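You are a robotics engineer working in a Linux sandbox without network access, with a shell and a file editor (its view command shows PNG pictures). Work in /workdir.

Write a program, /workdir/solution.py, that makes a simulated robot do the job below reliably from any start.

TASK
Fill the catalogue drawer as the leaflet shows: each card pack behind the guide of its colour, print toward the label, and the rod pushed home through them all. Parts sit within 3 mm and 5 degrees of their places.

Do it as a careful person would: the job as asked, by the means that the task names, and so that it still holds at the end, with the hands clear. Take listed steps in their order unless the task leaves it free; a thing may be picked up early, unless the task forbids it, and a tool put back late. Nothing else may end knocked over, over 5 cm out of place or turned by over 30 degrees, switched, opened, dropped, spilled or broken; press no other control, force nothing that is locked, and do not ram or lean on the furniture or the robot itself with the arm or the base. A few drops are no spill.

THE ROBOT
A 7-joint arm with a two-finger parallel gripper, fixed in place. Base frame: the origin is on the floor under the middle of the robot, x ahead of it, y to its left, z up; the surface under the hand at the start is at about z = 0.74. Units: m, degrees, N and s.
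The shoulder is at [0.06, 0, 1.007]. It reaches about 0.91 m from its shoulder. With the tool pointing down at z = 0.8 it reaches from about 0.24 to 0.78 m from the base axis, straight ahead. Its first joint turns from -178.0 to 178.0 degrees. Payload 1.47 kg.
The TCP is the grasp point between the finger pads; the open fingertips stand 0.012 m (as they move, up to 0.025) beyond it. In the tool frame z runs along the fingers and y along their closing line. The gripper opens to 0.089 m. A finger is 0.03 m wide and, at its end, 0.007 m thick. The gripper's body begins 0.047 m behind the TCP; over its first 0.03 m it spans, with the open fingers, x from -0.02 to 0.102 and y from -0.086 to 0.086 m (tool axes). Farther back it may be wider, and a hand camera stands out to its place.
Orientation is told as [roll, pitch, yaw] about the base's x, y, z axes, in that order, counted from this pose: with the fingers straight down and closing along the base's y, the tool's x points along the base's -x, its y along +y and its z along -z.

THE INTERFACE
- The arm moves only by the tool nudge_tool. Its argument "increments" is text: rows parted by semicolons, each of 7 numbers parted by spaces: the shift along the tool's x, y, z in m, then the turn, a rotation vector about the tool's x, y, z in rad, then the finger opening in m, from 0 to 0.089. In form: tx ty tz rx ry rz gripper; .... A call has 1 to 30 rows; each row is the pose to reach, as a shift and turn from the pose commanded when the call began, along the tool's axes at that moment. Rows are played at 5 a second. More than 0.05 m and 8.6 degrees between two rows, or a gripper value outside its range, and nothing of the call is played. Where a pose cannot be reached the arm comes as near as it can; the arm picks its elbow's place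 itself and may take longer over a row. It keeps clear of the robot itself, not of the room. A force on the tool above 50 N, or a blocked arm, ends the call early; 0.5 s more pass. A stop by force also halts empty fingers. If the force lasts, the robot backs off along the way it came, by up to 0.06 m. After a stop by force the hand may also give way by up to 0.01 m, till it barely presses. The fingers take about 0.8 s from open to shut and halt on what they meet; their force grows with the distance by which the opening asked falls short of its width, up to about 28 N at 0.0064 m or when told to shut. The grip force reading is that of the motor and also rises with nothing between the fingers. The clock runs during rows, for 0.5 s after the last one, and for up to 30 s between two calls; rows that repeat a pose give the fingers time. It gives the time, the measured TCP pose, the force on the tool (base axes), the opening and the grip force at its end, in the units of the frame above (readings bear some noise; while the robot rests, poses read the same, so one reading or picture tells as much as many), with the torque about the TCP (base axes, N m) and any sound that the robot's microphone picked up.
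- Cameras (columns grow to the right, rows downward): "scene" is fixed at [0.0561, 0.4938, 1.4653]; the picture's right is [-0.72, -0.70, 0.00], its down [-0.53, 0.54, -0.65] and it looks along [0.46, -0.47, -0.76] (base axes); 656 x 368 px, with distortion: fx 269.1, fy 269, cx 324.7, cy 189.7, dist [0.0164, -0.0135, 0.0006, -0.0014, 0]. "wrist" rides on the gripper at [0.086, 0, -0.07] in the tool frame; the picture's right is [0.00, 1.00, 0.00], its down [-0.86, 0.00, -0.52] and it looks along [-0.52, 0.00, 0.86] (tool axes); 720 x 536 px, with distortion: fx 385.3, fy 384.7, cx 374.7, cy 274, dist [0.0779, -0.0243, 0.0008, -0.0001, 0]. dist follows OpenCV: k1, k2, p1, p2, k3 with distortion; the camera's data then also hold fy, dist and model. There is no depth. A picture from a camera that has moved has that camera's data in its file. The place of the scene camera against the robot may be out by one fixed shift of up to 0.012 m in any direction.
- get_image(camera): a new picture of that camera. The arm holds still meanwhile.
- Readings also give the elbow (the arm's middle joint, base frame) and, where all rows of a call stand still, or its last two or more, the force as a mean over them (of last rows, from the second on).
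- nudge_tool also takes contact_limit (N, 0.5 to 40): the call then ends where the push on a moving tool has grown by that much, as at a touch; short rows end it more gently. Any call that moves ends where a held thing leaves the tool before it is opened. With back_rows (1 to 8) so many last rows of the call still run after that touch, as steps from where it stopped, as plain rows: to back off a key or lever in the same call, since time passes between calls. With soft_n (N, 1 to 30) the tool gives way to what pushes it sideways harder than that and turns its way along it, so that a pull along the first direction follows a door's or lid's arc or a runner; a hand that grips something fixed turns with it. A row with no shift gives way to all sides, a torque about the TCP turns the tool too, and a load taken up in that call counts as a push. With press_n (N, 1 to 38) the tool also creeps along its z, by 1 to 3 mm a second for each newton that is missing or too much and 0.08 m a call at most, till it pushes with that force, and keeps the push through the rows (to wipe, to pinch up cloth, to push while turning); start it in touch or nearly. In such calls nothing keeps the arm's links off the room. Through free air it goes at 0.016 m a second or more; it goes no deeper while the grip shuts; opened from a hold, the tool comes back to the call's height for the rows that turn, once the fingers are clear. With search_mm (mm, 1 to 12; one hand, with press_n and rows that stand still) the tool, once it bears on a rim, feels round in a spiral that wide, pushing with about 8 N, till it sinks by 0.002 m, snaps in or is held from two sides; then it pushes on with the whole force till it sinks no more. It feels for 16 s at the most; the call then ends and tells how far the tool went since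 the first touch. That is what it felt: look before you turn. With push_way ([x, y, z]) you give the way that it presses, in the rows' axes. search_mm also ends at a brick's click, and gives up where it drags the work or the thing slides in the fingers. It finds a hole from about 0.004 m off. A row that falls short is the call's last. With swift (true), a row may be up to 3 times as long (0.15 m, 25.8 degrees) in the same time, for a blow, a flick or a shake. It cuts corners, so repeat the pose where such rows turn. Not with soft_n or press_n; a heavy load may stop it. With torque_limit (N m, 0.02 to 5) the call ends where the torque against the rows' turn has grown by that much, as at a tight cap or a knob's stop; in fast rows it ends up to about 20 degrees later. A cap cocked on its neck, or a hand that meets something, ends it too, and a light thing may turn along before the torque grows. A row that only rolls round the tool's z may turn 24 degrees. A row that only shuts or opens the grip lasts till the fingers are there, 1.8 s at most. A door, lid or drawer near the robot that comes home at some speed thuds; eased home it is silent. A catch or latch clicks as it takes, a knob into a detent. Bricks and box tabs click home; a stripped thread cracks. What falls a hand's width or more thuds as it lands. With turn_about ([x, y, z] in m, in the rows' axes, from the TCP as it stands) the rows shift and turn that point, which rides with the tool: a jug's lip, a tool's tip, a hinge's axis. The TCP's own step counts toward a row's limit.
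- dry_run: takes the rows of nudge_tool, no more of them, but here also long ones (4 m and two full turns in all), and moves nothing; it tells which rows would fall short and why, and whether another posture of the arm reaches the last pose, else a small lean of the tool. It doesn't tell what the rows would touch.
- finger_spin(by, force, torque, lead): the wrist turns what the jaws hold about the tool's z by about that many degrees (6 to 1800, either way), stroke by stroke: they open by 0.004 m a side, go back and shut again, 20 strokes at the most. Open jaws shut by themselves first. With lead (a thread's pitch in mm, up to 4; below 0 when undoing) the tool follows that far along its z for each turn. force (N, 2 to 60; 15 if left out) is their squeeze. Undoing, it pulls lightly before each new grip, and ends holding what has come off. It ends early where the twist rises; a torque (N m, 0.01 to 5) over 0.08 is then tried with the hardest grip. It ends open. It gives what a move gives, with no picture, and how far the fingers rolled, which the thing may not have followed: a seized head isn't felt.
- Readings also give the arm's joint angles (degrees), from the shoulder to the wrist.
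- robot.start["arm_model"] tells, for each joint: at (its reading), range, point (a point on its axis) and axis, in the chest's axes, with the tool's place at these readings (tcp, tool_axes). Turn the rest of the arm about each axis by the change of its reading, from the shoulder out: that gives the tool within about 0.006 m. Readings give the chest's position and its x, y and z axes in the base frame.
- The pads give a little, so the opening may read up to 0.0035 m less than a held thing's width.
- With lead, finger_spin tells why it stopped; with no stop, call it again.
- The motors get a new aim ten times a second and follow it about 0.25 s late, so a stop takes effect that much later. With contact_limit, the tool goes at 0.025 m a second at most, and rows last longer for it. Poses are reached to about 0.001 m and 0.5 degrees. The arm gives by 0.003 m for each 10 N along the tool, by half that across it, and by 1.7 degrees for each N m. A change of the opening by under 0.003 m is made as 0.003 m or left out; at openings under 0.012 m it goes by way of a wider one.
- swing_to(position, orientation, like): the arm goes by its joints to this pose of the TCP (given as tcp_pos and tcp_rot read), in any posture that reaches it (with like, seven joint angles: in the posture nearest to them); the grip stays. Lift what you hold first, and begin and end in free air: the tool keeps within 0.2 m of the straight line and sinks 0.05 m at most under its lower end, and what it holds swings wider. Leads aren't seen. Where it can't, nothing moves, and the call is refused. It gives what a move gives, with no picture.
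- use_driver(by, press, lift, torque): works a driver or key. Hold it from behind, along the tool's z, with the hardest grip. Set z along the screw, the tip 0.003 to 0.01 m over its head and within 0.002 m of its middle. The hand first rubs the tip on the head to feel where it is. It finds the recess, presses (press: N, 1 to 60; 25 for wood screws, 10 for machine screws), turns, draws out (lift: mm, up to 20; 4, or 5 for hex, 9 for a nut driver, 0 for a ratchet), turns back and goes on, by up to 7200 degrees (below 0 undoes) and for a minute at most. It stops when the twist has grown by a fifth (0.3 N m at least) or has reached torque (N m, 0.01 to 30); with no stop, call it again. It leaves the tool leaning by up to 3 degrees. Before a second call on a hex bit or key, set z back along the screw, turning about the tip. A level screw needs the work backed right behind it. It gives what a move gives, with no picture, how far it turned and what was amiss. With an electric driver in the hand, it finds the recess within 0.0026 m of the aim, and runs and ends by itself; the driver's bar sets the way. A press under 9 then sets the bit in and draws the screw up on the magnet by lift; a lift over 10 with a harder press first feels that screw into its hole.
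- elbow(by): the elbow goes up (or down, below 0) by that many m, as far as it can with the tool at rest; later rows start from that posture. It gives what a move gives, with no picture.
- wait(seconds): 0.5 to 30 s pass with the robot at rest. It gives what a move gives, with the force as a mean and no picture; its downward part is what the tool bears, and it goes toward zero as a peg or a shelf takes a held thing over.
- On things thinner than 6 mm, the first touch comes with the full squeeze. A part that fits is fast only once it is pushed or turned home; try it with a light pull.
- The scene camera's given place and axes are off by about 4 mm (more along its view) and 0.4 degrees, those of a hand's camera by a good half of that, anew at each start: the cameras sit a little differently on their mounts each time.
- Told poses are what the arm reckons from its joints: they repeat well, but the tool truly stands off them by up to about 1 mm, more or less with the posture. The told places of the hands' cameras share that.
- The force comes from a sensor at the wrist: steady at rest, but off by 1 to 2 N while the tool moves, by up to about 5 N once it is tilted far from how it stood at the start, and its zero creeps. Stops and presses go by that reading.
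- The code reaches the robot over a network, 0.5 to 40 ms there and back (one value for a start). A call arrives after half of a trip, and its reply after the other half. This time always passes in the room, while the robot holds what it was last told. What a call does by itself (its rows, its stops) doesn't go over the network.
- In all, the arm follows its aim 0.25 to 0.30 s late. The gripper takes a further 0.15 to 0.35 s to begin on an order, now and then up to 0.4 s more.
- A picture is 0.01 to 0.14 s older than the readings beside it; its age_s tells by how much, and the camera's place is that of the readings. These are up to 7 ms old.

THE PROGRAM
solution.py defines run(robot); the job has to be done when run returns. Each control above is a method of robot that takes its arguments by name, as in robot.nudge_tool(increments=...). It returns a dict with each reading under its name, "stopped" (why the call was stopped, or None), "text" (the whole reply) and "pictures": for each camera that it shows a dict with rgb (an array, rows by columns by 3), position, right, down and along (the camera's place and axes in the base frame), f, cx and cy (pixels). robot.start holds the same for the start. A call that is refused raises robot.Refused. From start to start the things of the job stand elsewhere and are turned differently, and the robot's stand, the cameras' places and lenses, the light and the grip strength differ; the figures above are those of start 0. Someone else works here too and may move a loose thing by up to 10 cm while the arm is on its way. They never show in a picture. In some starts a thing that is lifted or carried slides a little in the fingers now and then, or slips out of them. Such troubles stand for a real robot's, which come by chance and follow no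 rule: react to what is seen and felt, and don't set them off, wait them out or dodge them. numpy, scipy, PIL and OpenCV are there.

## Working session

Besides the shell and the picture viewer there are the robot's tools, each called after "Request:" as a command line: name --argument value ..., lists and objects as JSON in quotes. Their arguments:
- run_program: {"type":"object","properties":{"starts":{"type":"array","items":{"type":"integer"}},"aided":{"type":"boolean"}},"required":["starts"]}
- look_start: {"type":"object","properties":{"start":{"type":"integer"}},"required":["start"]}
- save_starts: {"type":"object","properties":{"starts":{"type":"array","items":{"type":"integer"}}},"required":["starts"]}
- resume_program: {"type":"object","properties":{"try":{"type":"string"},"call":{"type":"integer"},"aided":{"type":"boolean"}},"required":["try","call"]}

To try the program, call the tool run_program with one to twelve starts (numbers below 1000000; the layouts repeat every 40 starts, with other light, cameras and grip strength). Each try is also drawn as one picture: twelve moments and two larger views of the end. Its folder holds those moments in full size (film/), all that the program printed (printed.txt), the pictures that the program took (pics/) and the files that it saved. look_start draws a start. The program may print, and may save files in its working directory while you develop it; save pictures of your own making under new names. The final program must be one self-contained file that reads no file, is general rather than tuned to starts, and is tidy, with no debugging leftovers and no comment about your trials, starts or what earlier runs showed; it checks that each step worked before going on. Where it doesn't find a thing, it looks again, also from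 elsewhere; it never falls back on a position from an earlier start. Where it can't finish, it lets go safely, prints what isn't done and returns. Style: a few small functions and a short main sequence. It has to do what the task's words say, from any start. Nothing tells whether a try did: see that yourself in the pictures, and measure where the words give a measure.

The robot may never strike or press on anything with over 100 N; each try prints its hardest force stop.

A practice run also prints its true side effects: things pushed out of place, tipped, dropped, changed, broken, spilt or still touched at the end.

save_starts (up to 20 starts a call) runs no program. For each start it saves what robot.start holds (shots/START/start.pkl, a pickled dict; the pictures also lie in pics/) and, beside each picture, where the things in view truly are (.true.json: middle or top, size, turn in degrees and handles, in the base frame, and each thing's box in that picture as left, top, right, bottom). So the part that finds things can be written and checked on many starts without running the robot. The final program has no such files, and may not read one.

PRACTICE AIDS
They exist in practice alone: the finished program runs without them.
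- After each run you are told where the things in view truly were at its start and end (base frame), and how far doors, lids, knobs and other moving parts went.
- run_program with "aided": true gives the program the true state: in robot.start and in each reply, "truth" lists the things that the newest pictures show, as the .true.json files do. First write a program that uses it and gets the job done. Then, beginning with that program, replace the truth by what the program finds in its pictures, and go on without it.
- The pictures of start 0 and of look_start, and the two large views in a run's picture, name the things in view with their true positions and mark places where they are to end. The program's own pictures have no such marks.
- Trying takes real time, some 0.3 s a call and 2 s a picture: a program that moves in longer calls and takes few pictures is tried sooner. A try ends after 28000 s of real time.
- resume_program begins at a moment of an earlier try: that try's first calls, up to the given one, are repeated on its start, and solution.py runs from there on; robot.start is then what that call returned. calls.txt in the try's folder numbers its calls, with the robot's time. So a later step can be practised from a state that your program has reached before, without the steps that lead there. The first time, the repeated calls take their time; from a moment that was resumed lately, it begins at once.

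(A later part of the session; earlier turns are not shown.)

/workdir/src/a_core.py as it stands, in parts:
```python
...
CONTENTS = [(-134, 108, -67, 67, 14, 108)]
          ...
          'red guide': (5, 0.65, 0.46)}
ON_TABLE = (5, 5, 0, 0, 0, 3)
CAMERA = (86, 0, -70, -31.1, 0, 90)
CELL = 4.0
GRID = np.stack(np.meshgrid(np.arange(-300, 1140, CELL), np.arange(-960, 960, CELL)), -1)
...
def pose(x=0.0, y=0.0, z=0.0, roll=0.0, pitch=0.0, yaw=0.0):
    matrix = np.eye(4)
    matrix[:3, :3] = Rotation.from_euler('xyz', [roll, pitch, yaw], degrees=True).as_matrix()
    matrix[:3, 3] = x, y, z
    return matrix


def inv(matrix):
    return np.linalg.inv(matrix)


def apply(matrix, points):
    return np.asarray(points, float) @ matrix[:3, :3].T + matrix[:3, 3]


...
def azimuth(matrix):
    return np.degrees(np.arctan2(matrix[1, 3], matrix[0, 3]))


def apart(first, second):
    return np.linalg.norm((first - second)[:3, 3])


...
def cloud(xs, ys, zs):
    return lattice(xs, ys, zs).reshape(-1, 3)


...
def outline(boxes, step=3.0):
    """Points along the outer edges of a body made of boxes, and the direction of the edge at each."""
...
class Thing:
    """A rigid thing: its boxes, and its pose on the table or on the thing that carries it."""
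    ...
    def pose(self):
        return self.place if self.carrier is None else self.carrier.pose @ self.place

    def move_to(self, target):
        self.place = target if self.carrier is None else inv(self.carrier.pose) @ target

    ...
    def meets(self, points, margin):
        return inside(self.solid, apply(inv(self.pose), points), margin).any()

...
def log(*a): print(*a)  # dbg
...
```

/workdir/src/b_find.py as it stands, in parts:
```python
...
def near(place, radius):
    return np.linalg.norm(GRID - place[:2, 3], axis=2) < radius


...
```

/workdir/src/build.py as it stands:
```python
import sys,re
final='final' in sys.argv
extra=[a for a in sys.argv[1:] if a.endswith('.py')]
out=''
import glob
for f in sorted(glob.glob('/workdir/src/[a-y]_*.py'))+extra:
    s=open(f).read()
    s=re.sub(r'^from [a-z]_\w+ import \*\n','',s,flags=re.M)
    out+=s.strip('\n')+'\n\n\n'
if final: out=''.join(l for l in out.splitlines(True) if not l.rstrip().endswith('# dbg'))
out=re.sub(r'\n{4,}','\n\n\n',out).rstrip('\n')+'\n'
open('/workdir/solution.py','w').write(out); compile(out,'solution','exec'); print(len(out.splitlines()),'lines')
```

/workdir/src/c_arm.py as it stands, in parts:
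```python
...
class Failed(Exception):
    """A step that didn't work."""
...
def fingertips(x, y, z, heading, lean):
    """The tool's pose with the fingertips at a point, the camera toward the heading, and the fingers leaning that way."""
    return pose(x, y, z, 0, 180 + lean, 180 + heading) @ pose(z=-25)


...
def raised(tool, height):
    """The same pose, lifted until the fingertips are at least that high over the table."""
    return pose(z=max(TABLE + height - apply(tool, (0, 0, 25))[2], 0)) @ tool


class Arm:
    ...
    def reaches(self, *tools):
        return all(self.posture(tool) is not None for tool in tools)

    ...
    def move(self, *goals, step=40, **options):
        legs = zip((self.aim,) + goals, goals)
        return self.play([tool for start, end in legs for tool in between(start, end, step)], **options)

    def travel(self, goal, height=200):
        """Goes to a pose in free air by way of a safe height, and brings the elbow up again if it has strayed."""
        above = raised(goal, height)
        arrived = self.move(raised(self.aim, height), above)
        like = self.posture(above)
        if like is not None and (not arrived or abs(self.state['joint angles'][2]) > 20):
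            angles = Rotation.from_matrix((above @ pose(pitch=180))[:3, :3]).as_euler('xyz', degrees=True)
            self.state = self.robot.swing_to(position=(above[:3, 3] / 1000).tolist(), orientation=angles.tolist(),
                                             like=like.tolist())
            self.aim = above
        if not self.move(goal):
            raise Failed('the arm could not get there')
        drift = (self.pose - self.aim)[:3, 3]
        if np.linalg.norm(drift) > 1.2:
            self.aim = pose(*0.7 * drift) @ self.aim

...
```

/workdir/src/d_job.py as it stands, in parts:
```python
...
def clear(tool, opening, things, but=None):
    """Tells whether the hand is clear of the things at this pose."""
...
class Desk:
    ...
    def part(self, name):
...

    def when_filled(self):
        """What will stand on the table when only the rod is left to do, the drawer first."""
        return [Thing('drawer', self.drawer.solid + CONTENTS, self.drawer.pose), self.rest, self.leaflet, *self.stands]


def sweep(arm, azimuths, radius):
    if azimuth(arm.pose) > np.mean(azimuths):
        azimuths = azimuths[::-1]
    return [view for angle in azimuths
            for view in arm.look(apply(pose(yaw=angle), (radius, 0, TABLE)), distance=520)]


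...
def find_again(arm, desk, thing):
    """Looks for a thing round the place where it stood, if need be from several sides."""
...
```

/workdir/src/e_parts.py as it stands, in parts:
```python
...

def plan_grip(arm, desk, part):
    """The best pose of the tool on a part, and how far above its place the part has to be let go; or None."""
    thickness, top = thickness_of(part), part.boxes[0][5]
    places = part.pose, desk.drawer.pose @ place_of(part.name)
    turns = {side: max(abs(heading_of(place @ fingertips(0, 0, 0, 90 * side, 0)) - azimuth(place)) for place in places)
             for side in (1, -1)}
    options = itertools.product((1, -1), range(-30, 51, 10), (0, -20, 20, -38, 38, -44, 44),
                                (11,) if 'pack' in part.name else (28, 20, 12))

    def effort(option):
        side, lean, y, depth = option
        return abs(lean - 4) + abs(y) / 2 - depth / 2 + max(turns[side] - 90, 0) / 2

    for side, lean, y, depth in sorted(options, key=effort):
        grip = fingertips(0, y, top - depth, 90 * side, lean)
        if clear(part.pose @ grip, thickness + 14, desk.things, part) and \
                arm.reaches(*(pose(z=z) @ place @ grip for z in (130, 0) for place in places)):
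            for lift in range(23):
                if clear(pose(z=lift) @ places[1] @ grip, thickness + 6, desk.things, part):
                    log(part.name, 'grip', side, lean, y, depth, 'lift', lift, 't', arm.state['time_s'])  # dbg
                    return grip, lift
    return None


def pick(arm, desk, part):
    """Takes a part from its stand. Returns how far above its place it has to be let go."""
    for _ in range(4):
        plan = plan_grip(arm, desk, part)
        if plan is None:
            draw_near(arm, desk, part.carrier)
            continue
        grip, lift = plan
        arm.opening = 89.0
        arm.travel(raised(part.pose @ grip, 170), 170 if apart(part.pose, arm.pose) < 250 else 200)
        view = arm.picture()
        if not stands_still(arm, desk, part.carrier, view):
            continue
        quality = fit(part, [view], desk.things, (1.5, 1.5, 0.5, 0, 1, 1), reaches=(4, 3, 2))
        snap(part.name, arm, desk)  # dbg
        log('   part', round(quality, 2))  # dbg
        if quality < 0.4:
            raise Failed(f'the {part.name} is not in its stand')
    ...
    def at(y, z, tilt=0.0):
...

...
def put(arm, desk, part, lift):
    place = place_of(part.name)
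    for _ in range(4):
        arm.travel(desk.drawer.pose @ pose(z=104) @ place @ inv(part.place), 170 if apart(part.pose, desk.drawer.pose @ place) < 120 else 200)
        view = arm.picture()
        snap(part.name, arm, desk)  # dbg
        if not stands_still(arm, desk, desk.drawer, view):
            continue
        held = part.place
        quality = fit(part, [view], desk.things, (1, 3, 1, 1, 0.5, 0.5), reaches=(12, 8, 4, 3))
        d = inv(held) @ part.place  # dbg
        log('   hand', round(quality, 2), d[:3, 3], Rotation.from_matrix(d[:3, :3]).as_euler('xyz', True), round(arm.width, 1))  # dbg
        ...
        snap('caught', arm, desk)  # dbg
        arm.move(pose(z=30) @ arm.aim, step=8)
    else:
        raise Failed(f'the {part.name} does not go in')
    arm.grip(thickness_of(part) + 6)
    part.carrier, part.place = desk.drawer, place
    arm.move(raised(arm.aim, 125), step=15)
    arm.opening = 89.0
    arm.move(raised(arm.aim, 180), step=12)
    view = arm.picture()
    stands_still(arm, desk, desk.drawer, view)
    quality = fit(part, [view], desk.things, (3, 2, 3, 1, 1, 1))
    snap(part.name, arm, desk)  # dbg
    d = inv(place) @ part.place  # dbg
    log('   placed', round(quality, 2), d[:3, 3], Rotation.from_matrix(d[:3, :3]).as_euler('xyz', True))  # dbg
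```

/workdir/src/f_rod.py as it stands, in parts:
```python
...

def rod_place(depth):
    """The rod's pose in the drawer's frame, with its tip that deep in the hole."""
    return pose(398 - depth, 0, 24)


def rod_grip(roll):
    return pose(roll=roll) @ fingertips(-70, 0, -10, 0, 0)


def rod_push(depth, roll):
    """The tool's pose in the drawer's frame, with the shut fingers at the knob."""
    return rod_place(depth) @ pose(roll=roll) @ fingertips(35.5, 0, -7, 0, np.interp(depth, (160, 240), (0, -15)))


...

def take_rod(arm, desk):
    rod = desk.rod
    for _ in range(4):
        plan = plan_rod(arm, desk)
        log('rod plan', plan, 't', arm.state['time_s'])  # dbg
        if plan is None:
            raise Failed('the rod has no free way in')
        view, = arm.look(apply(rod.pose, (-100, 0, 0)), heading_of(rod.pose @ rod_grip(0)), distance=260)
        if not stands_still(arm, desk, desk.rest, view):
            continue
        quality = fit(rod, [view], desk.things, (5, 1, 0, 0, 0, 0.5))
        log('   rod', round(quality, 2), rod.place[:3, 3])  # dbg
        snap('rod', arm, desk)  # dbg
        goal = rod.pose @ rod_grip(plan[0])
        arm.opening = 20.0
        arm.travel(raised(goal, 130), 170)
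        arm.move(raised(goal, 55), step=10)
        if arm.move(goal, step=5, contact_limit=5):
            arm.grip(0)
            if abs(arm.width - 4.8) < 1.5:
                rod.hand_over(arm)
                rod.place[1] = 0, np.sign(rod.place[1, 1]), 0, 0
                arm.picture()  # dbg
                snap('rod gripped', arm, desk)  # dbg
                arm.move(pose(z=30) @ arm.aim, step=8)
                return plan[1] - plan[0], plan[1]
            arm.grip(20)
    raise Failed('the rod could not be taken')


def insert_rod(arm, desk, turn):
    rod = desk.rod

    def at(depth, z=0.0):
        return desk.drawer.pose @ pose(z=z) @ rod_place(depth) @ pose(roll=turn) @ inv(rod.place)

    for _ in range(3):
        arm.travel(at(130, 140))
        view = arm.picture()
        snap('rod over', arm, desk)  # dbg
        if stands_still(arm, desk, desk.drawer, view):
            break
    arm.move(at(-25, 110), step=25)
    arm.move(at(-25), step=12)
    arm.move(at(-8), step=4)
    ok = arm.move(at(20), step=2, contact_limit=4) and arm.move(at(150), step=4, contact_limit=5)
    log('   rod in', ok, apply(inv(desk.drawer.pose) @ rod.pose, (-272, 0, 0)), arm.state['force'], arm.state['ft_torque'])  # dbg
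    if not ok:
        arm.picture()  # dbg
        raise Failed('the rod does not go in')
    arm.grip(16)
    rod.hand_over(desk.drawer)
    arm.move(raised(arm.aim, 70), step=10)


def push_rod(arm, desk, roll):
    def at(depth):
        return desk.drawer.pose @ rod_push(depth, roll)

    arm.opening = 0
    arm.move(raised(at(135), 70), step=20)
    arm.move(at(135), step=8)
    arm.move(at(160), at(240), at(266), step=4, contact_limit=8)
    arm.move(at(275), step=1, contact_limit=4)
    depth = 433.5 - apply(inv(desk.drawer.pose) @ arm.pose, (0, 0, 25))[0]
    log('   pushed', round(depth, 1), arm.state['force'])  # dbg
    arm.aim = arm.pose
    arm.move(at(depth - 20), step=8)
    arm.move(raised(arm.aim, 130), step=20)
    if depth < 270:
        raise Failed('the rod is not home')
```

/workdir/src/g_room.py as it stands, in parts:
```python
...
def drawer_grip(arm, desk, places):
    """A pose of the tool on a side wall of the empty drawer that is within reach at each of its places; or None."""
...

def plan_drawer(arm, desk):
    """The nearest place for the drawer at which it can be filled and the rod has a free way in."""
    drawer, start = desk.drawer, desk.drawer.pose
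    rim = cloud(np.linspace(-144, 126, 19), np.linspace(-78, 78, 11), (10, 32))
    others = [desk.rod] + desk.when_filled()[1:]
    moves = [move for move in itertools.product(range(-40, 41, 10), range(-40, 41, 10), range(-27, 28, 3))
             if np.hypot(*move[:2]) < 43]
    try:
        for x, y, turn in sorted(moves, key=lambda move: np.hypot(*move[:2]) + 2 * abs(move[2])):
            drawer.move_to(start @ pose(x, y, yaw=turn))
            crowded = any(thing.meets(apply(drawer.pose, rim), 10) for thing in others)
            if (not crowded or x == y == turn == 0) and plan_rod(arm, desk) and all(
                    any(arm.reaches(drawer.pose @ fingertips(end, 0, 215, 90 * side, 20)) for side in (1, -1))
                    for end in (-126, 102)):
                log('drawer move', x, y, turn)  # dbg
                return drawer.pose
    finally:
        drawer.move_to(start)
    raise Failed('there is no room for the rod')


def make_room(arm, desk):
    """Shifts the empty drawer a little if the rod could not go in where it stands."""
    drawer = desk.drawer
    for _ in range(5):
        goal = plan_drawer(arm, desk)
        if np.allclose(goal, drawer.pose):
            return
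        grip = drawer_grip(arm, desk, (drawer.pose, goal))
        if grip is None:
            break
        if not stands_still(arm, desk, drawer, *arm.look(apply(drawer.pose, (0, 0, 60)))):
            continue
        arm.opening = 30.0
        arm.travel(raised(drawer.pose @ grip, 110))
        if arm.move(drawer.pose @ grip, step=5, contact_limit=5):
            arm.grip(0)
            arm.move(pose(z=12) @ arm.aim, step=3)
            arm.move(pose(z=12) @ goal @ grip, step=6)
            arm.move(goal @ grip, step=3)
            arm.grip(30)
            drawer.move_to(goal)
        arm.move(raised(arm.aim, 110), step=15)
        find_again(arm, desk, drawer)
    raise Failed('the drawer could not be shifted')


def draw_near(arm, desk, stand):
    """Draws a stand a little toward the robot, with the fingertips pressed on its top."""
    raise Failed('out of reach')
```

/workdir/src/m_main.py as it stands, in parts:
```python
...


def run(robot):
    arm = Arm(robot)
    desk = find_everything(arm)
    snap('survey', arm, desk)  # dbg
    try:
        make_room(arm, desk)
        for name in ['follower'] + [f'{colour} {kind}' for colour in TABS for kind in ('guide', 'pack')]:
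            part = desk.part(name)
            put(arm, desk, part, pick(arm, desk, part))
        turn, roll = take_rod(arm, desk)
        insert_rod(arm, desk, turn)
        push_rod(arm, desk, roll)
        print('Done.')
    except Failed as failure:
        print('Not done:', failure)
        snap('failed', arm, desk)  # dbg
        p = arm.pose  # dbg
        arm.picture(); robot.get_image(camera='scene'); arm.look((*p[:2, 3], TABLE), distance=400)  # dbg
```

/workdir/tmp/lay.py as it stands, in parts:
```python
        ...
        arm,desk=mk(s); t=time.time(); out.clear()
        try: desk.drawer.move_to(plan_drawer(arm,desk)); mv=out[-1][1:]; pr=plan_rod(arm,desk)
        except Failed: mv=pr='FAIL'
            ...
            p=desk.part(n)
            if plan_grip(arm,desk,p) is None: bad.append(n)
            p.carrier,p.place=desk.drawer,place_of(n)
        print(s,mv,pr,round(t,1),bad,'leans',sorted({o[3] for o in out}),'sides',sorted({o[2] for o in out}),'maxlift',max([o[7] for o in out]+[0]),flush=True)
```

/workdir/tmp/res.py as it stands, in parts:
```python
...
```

```bash
cd /workdir/src; python - <<'EOF'
s=open('a_core.py').read()
s=s.replace("ON_TABLE = (5, 5, 0, 0, 0, 3)\n","ON_TABLE = (5, 5, 0, 0, 0, 3)\nCARRY = 185\n")
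open('a_core.py','w').write(s)
s=open('c_arm.py').read()
s=s.replace("def travel(self, goal, height=200):","def travel(self, goal, height=CARRY):")
open('c_arm.py','w').write(s)
s=open('d_job.py').read()
a=s.index('    def when_filled('); b=s.index('def sweep(')
s=s[:a].rstrip()+'\n\n\n'+s[b:]
open('d_job.py','w').write(s)
s=open('e_parts.py').read()
a=s.index("    options = itertools.product("); b=s.index('def pick(')
s=s[:a]+'''    options = itertools.product((1, -1), (-40, -30, -20, -15, -10, 0, 10, 15, 20, 30, 40),
                                (0, -3, 3, -20, 20, -38, 38, -44, 44, -50, 50),
                                (11,) if 'pack' in part.name else (28, 20, 12))

    def effort(option):
        side, lean, y, depth = option
        return abs(lean - 4) + abs(y) / 2 - depth / 2 + max(turns[side] - 90, 0) / 2

    for most, (side, lean, y, depth) in itertools.product((23, 40), sorted(options, key=effort)):
        grip = fingertips(0, y, top - depth, 90 * side, lean)
        lifts = (z for z in range(most + 1) if clear(pose(z=z) @ places[1] @ grip, thickness + 6, desk.things, part))
        if clear(pose(z=most) @ places[1] @ grip, thickness + 6, desk.things, part) and \\
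                clear(part.pose @ grip, thickness + 14, desk.things, part) and \\
                arm.reaches(*(raised(place @ grip, z) for z in (CARRY, 0) for place in places)):
            lift = next(lifts)
            log(part.name, 'grip', side, lean, y, depth, 'lift', lift, 't', arm.state['time_s'])  # dbg
            return grip, lift
    return None


'''+s[b:]
s=s.replace("            draw_near(arm, desk, part.carrier)\n","            slide(arm, desk, part.carrier, apply(pose(yaw=azimuth(part.pose)), (-40, 0, 0)))\n")
s=s.replace("arm.travel(raised(part.pose @ grip, 170), 170 if apart(part.pose, arm.pose) < 250 else 200)","arm.travel(raised(part.pose @ grip, CARRY))")
s=s.replace("arm.travel(desk.drawer.pose @ pose(z=104) @ place @ inv(part.place), 170 if apart(part.pose, desk.drawer.pose @ place) < 120 else 200)","arm.travel(raised(desk.drawer.pose @ place @ inv(part.place), CARRY))")
s=s.replace("    arm.move(raised(arm.aim, 180), step=12)\n","    arm.move(pose(*45 * desk.drawer.pose[:3, 0]) @ raised(arm.aim, CARRY), step=16)\n")
s=s.replace('''def plan_grip(''','''def slide(arm, desk, stand, shift):
    """Slides a stand over the table, with the fingertips pressed on its top."""
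    touches = (stand.pose @ fingertips(x, y, stand.boxes[0][5] + 15 * np.sin(np.radians(lean)), heading, lean)
               for lean in (0, 20, 40) for y in (0, -52, 52) for x in (0, 18, -18, 55, -55, 90, -90)
               for heading in (90, -90))
    tool = next((tool for tool in touches if clear(pose(z=3) @ tool, 0, desk.things) and
                 arm.reaches(raised(tool, CARRY), tool, pose(*shift) @ tool)), None)
    if tool is None:
        raise Failed(f'the {stand.name} is out of reach')
    log('slide', stand.name, shift, apply(inv(stand.pose) @ tool, (0, 0, 25)))  # dbg
    arm.opening = 0
    arm.travel(raised(tool, 120))
    if arm.move(pose(z=6) @ tool, step=5, contact_limit=4):
        arm.move(pose(z=-5) @ tool, step=1, contact_limit=2)
        arm.move(pose(z=-4) @ arm.aim, step=1)
        log('   press', arm.state['force'])  # dbg
        arm.move(pose(*shift) @ arm.aim, step=4)
        log('   slid', arm.state['force'])  # dbg
    arm.move(raised(arm.aim, 120), step=10)
    find_again(arm, desk, stand)


def plan_grip(''')
open('e_parts.py','w').write(s)

s=open('f_rod.py').read()
a=s.index("def rod_grip("); b=s.index('def take_rod(')
s=s[:a]+'''def rod_grip(roll, lean):
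    return pose(roll=roll) @ fingertips(-70, 0, -10, 0, lean)


def rod_push(depth, roll, lean):
    """The tool's pose in the drawer's frame, with the shut fingers at the knob."""
    return rod_place(depth) @ pose(roll=roll) @ fingertips(35.5, 0, -7, 0, np.interp(depth, (130, 240), (lean, -15)))


def aside(desk, stand, most):
    """A stand at the nearest free place that is out of the rod's way; None if there is none that near."""
    drawer = desk.drawer.pose
    way = apply(drawer, cloud(range(130, 441, 10), (-12, 0, 12), 16))
    others = [thing for thing in (desk.drawer, desk.rest, desk.rod, desk.leaflet, *desk.stands) if thing is not stand]
    for shift in sorted(range(-most, most + 1, 5), key=abs):
        moved = Thing(stand.name, stand.boxes, pose(*shift * drawer[:3, 1]) @ stand.pose)
        if not moved.meets(way, 9 if shift == 0 else 14) and (shift == 0 or not any(
                thing.meets(apply(moved.pose, outline(moved.boxes, 15)[0]), 5) for thing in others)):
            return moved
    return None


def plan_rod(arm, desk, most=0):
    """The hand's lean on the rod, and its roll about it to take it and to put it in; None if there is no way.

    The drawer is taken as filled, and the stands as empty and shifted aside by so much at most."""
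    drawer, stands = desk.drawer.pose, [aside(desk, stand, most) for stand in desk.stands]
    way = apply(drawer, cloud(range(130, 441, 10), 0, 16))
    if None in stands or desk.rest.meets(way, 21) or desk.leaflet.meets(way, 21):
        return None
    things = [Thing('drawer', desk.drawer.solid + CONTENTS, drawer), desk.rest, desk.leaflet, *stands]

    def works(*tools):
        return all(clear(tool, 20, things) for tool in tools) and arm.reaches(raised(tools[0], 130), *tools)

    for lean, roll in itertools.product((0, 20), ROLLS):
        if works(*(drawer @ rod_place(depth) @ rod_grip(roll, lean) for depth in (-25, 70, 150 - lean)),
                 drawer @ rod_push(135 - lean, roll, lean), drawer @ rod_push(272, roll, lean)):
            for first_roll in ROLLS:
                if works(desk.rod.pose @ rod_grip(first_roll, lean)):
                    return lean, first_roll, roll
    return None


def clear_the_way(arm, desk):
    """Slides aside any stand that is in the rod's way."""
    for stand in 3 * desk.stands:
        moved = aside(desk, stand, 120)
        if moved and apart(moved.pose, stand.pose) > 1:
            slide(arm, desk, stand, (moved.pose - stand.pose)[:3, 3])


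'''+s[b:]
s=s.replace("        plan = plan_rod(arm, desk)\n        log(","        clear_the_way(arm, desk)\n        plan = plan_rod(arm, desk)\n        log(")
s=s.replace("rod_grip(0))","rod_grip(0, 0))").replace("goal = rod.pose @ rod_grip(plan[0])","goal = rod.pose @ rod_grip(plan[1], plan[0])")
s=s.replace("return plan[1] - plan[0], plan[1]","return plan")
s=s.replace("def insert_rod(arm, desk, turn):","def insert_rod(arm, desk, lean, turn):").replace("arm.move(at(150), step=4","arm.move(at(150 - lean), step=4")
s=s.replace("def push_rod(arm, desk, roll):","def push_rod(arm, desk, lean, roll):").replace("rod_push(depth, roll)\n\n    arm.opening","rod_push(depth, roll, lean)\n\n    arm.opening")
s=s.replace("raised(at(135), 70)","raised(at(135 - lean), 70)").replace("arm.move(at(135), step=8)","arm.move(at(135 - lean), step=8)").replace("arm.move(at(160), at(240)","arm.move(at(150), at(240)")
s=s.replace("arm.travel(raised(goal, 130), 170)","arm.travel(raised(goal, 130), 130)")
s=s.replace("def rod_place(depth):","ROLLS = (0, 15, -15, 30, -30)\n\n\ndef rod_place(depth):")
open('f_rod.py','w').write(s)

s=open('g_room.py').read()
a=s.index("def plan_drawer("); b=s.index('def make_room(')
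s=s[:a]+'''def has_room(arm, desk, most):
    """Tells whether the drawer can be filled where it is, and the rod be put in."""
    return plan_rod(arm, desk, most) and all(
        any(arm.reaches(desk.drawer.pose @ fingertips(end, 0, CARRY, 90 * side, 10)) for side in (1, -1))
        for end in (-126, 102))


def plan_drawer(arm, desk, home):
    """The place for the drawer, nearest to its home, that leaves room for the job; None if it has room already."""
    drawer, start = desk.drawer, desk.drawer.pose
    rim = cloud(np.linspace(-144, 126, 19), np.linspace(-78, 78, 11), (10, 32))
    moves = sorted((move for move in itertools.product(range(-40, 41, 10), range(-40, 41, 10), range(-26, 27, 2))
                    if np.hypot(*move[:2]) < 43), key=lambda move: np.hypot(*move[:2]) + 2 * abs(move[2]))

    def fits(place, most):
        drawer.move_to(place)
        free = not any(thing.meets(apply(place, rim), 6) for thing in (desk.rest, desk.rod, desk.leaflet, *desk.stands))
        good = free and has_room(arm, desk, most)
        drawer.move_to(start)
        return good

    for most in (0, 40):
        if has_room(arm, desk, most):
            return None
        for x, y, turn in moves:
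            if all(fits(home @ pose(x, y + error, yaw=turn), most) for error in (3, -3)):
                log('drawer move', x, y, turn, most)  # dbg
                return home @ pose(x, y, yaw=turn)
    raise Failed('there is no room for the rod')


'''+s[b:]
s=s.replace('''    drawer = desk.drawer
    for _ in range(5):
        goal = plan_drawer(arm, desk)
        if np.allclose(goal, drawer.pose):
''','''    drawer, home = desk.drawer, desk.drawer.pose
    for _ in range(5):
        goal = plan_drawer(arm, desk, home)
        if goal is None:
''')
s=s[:s.index('def draw_near(')].rstrip()+'\n'
open('g_room.py','w').write(s)
s=open('m_main.py').read()
s=s.replace('''        turn, roll = take_rod(arm, desk)
        insert_rod(arm, desk, turn)
        push_rod(arm, desk, roll)
''','''        lean, first_roll, roll = take_rod(arm, desk)
        insert_rod(arm, desk, lean, roll - first_roll)
        push_rod(arm, desk, lean, roll)
''')
open('m_main.py','w').write(s)
s=open('../tmp/lay.py').read()
s=s.replace("try: desk.drawer.move_to(plan_drawer(arm,desk)); mv=out[-1][1:]; pr=plan_rod(arm,desk)","""try:
            g=plan_drawer(arm,desk,desk.drawer.pose); mv=None
            if g is not None: mv=out[-1][1:],drawer_grip(arm,desk,(desk.drawer.pose,g)) is not None; desk.drawer.move_to(g)
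            pr=plan_rod(arm,desk,40)""")
s=s.replace("            if plan_grip(arm,desk,p) is None: bad.append(n)\n","""            for k in range(3):
                if plan_grip(arm,desk,p) is not None: break
                bad.append(n); p.carrier.move_to(pose(*apply(pose(yaw=azimuth(p.pose)),(-40,0,0)))@p.carrier.pose)
""").replace("'sides',sorted({o[2] for o in out}),","")
open('../tmp/lay.py','w').write(s)
EOF
cd ..; (python tmp/lay.py $(seq 0 19) > tmp/l1.txt 2>&1 & python tmp/lay.py $(seq 20 39) > tmp/l2.txt 2>&1; wait); cat tmp/l1.txt tmp/l2.txt | sed 's/leans //; s/maxlift//'
```

```text
0 None (0, 0, 0) 0.0 [] [0]  19
1 ((0, 0, 2, 0), True) (0, 0, 15) 0.1 [] [0, 10]  21
2 ((0, -10, -18, 0), True) (0, 0, 0) 0.4 [] [0, 10, 15, 20]  37
3 ((0, 0, 4, 0), True) (0, 0, 30) 0.1 [] [0, 10, 15]  21
4 ((0, 0, 12, 0), True) (0, 0, 0) 0.1 [] [0]  19
5 None (0, 0, 15) 0.1 [] [0, 10]  21
6 ((0, 0, 20, 0), True) (0, 0, 0) 0.3 [] [0]  19
7 ((0, 0, 14, 0), True) (0, 0, 15) 0.1 [] [0, 10, 20]  29
8 ((0, 0, 12, 0), True) (0, 0, 0) 0.1 [] [0]  19
9 ((0, 0, 14, 0), True) (0, 0, 0) 0.1 [] [0]  19
10 None (0, 0, 0) 0.0 [] [0, 10, 15, 20]  22
11 ((0, 0, 12, 0), True) (0, 0, 30) 0.2 ['purple guide', 'green guide'] [0, 10, 20, 30]  19
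12 ((0, 0, 4, 0), True) (0, 0, 0) 0.1 [] [0]  19
13 None (0, 0, 15) 0.1 [] [0]  19
14 ((-10, 10, -6, 0), True) (20, 0, 15) 6.2 [] [0, 10, 15, 20]  22
15 ((0, 0, 24, 0), True) (0, 0, 0) 0.4 [] [0, 15, 30]  24
16 ((0, 0, -14, 0), True) (20, 0, 15) 9.4 ['green guide'] [0, 10, 15, 20]  22
17 None (0, 0, 15) 0.0 [] [0, 10]  21
18 ((-10, 0, -26, 0), True) (20, 15, -15) 0.7 ['green guide'] [-15, -10, 0, 10]  21
19 ((0, 0, 4, 0), True) (0, 0, 30) 0.2 [] [0, 10]  21
20 ((0, 0, 6, 0), True) (0, 0, 15) 0.1 [] [0]  19
21 ((0, 0, 4, 0), True) (0, 0, 15) 0.1 [] [0, 10, 15]  21
22 ((0, 0, 8, 0), True) (0, 0, 0) 0.1 [] [0, 10]  21
23 ((0, 0, 20, 0), True) (0, 0, 0) 0.2 [] [0]  19
24 ((0, 0, 8, 0), True) (0, 0, 0) 0.1 [] [0, 10]  21
25 ((0, 0, 6, 0), True) (0, 0, 0) 0.1 [] [0]  19
26 ((-30, 30, 2, 40), True) (20, 0, 15) 16.2 [] [0, 10]  22
27 None (0, 0, 0) 0.0 [] [0]  19
28 None (0, 0, 15) 0.0 [] [0]  19
29 None (0, 0, 0) 0.9 [] [0]  19
30 None (0, 0, 15) 0.0 [] [0, 10]  21
31 ((0, 0, 6, 0), True) (0, 0, 0) 0.1 [] [0]  19
32 ((0, 0, 20, 0), True) (0, 0, 30) 0.3 [] [0, 10, 15]  22
33 None (0, 0, 15) 0.0 [] [0, 10, 20]  23
34 None (0, 0, 0) 0.0 [] [0]  19
35 ((0, 0, -22, 0), True) (0, 0, 0) 0.3 [] [0]  19
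36 ((0, 0, 4, 0), True) (0, 0, 0) 0.1 [] [0, 10]  21
37 None (0, 0, 15) 0.1 [] [0, 10, 20]  23
38 None (0, 0, 15) 0.1 [] [0, 10, 15, 20]  37
39 ((0, -10, -26, 0), True) (0, 0, 0) 0.7 [] [0, 10]  21
```

```bash
cd /workdir/src; python build.py
```

```text
1033 lines
```

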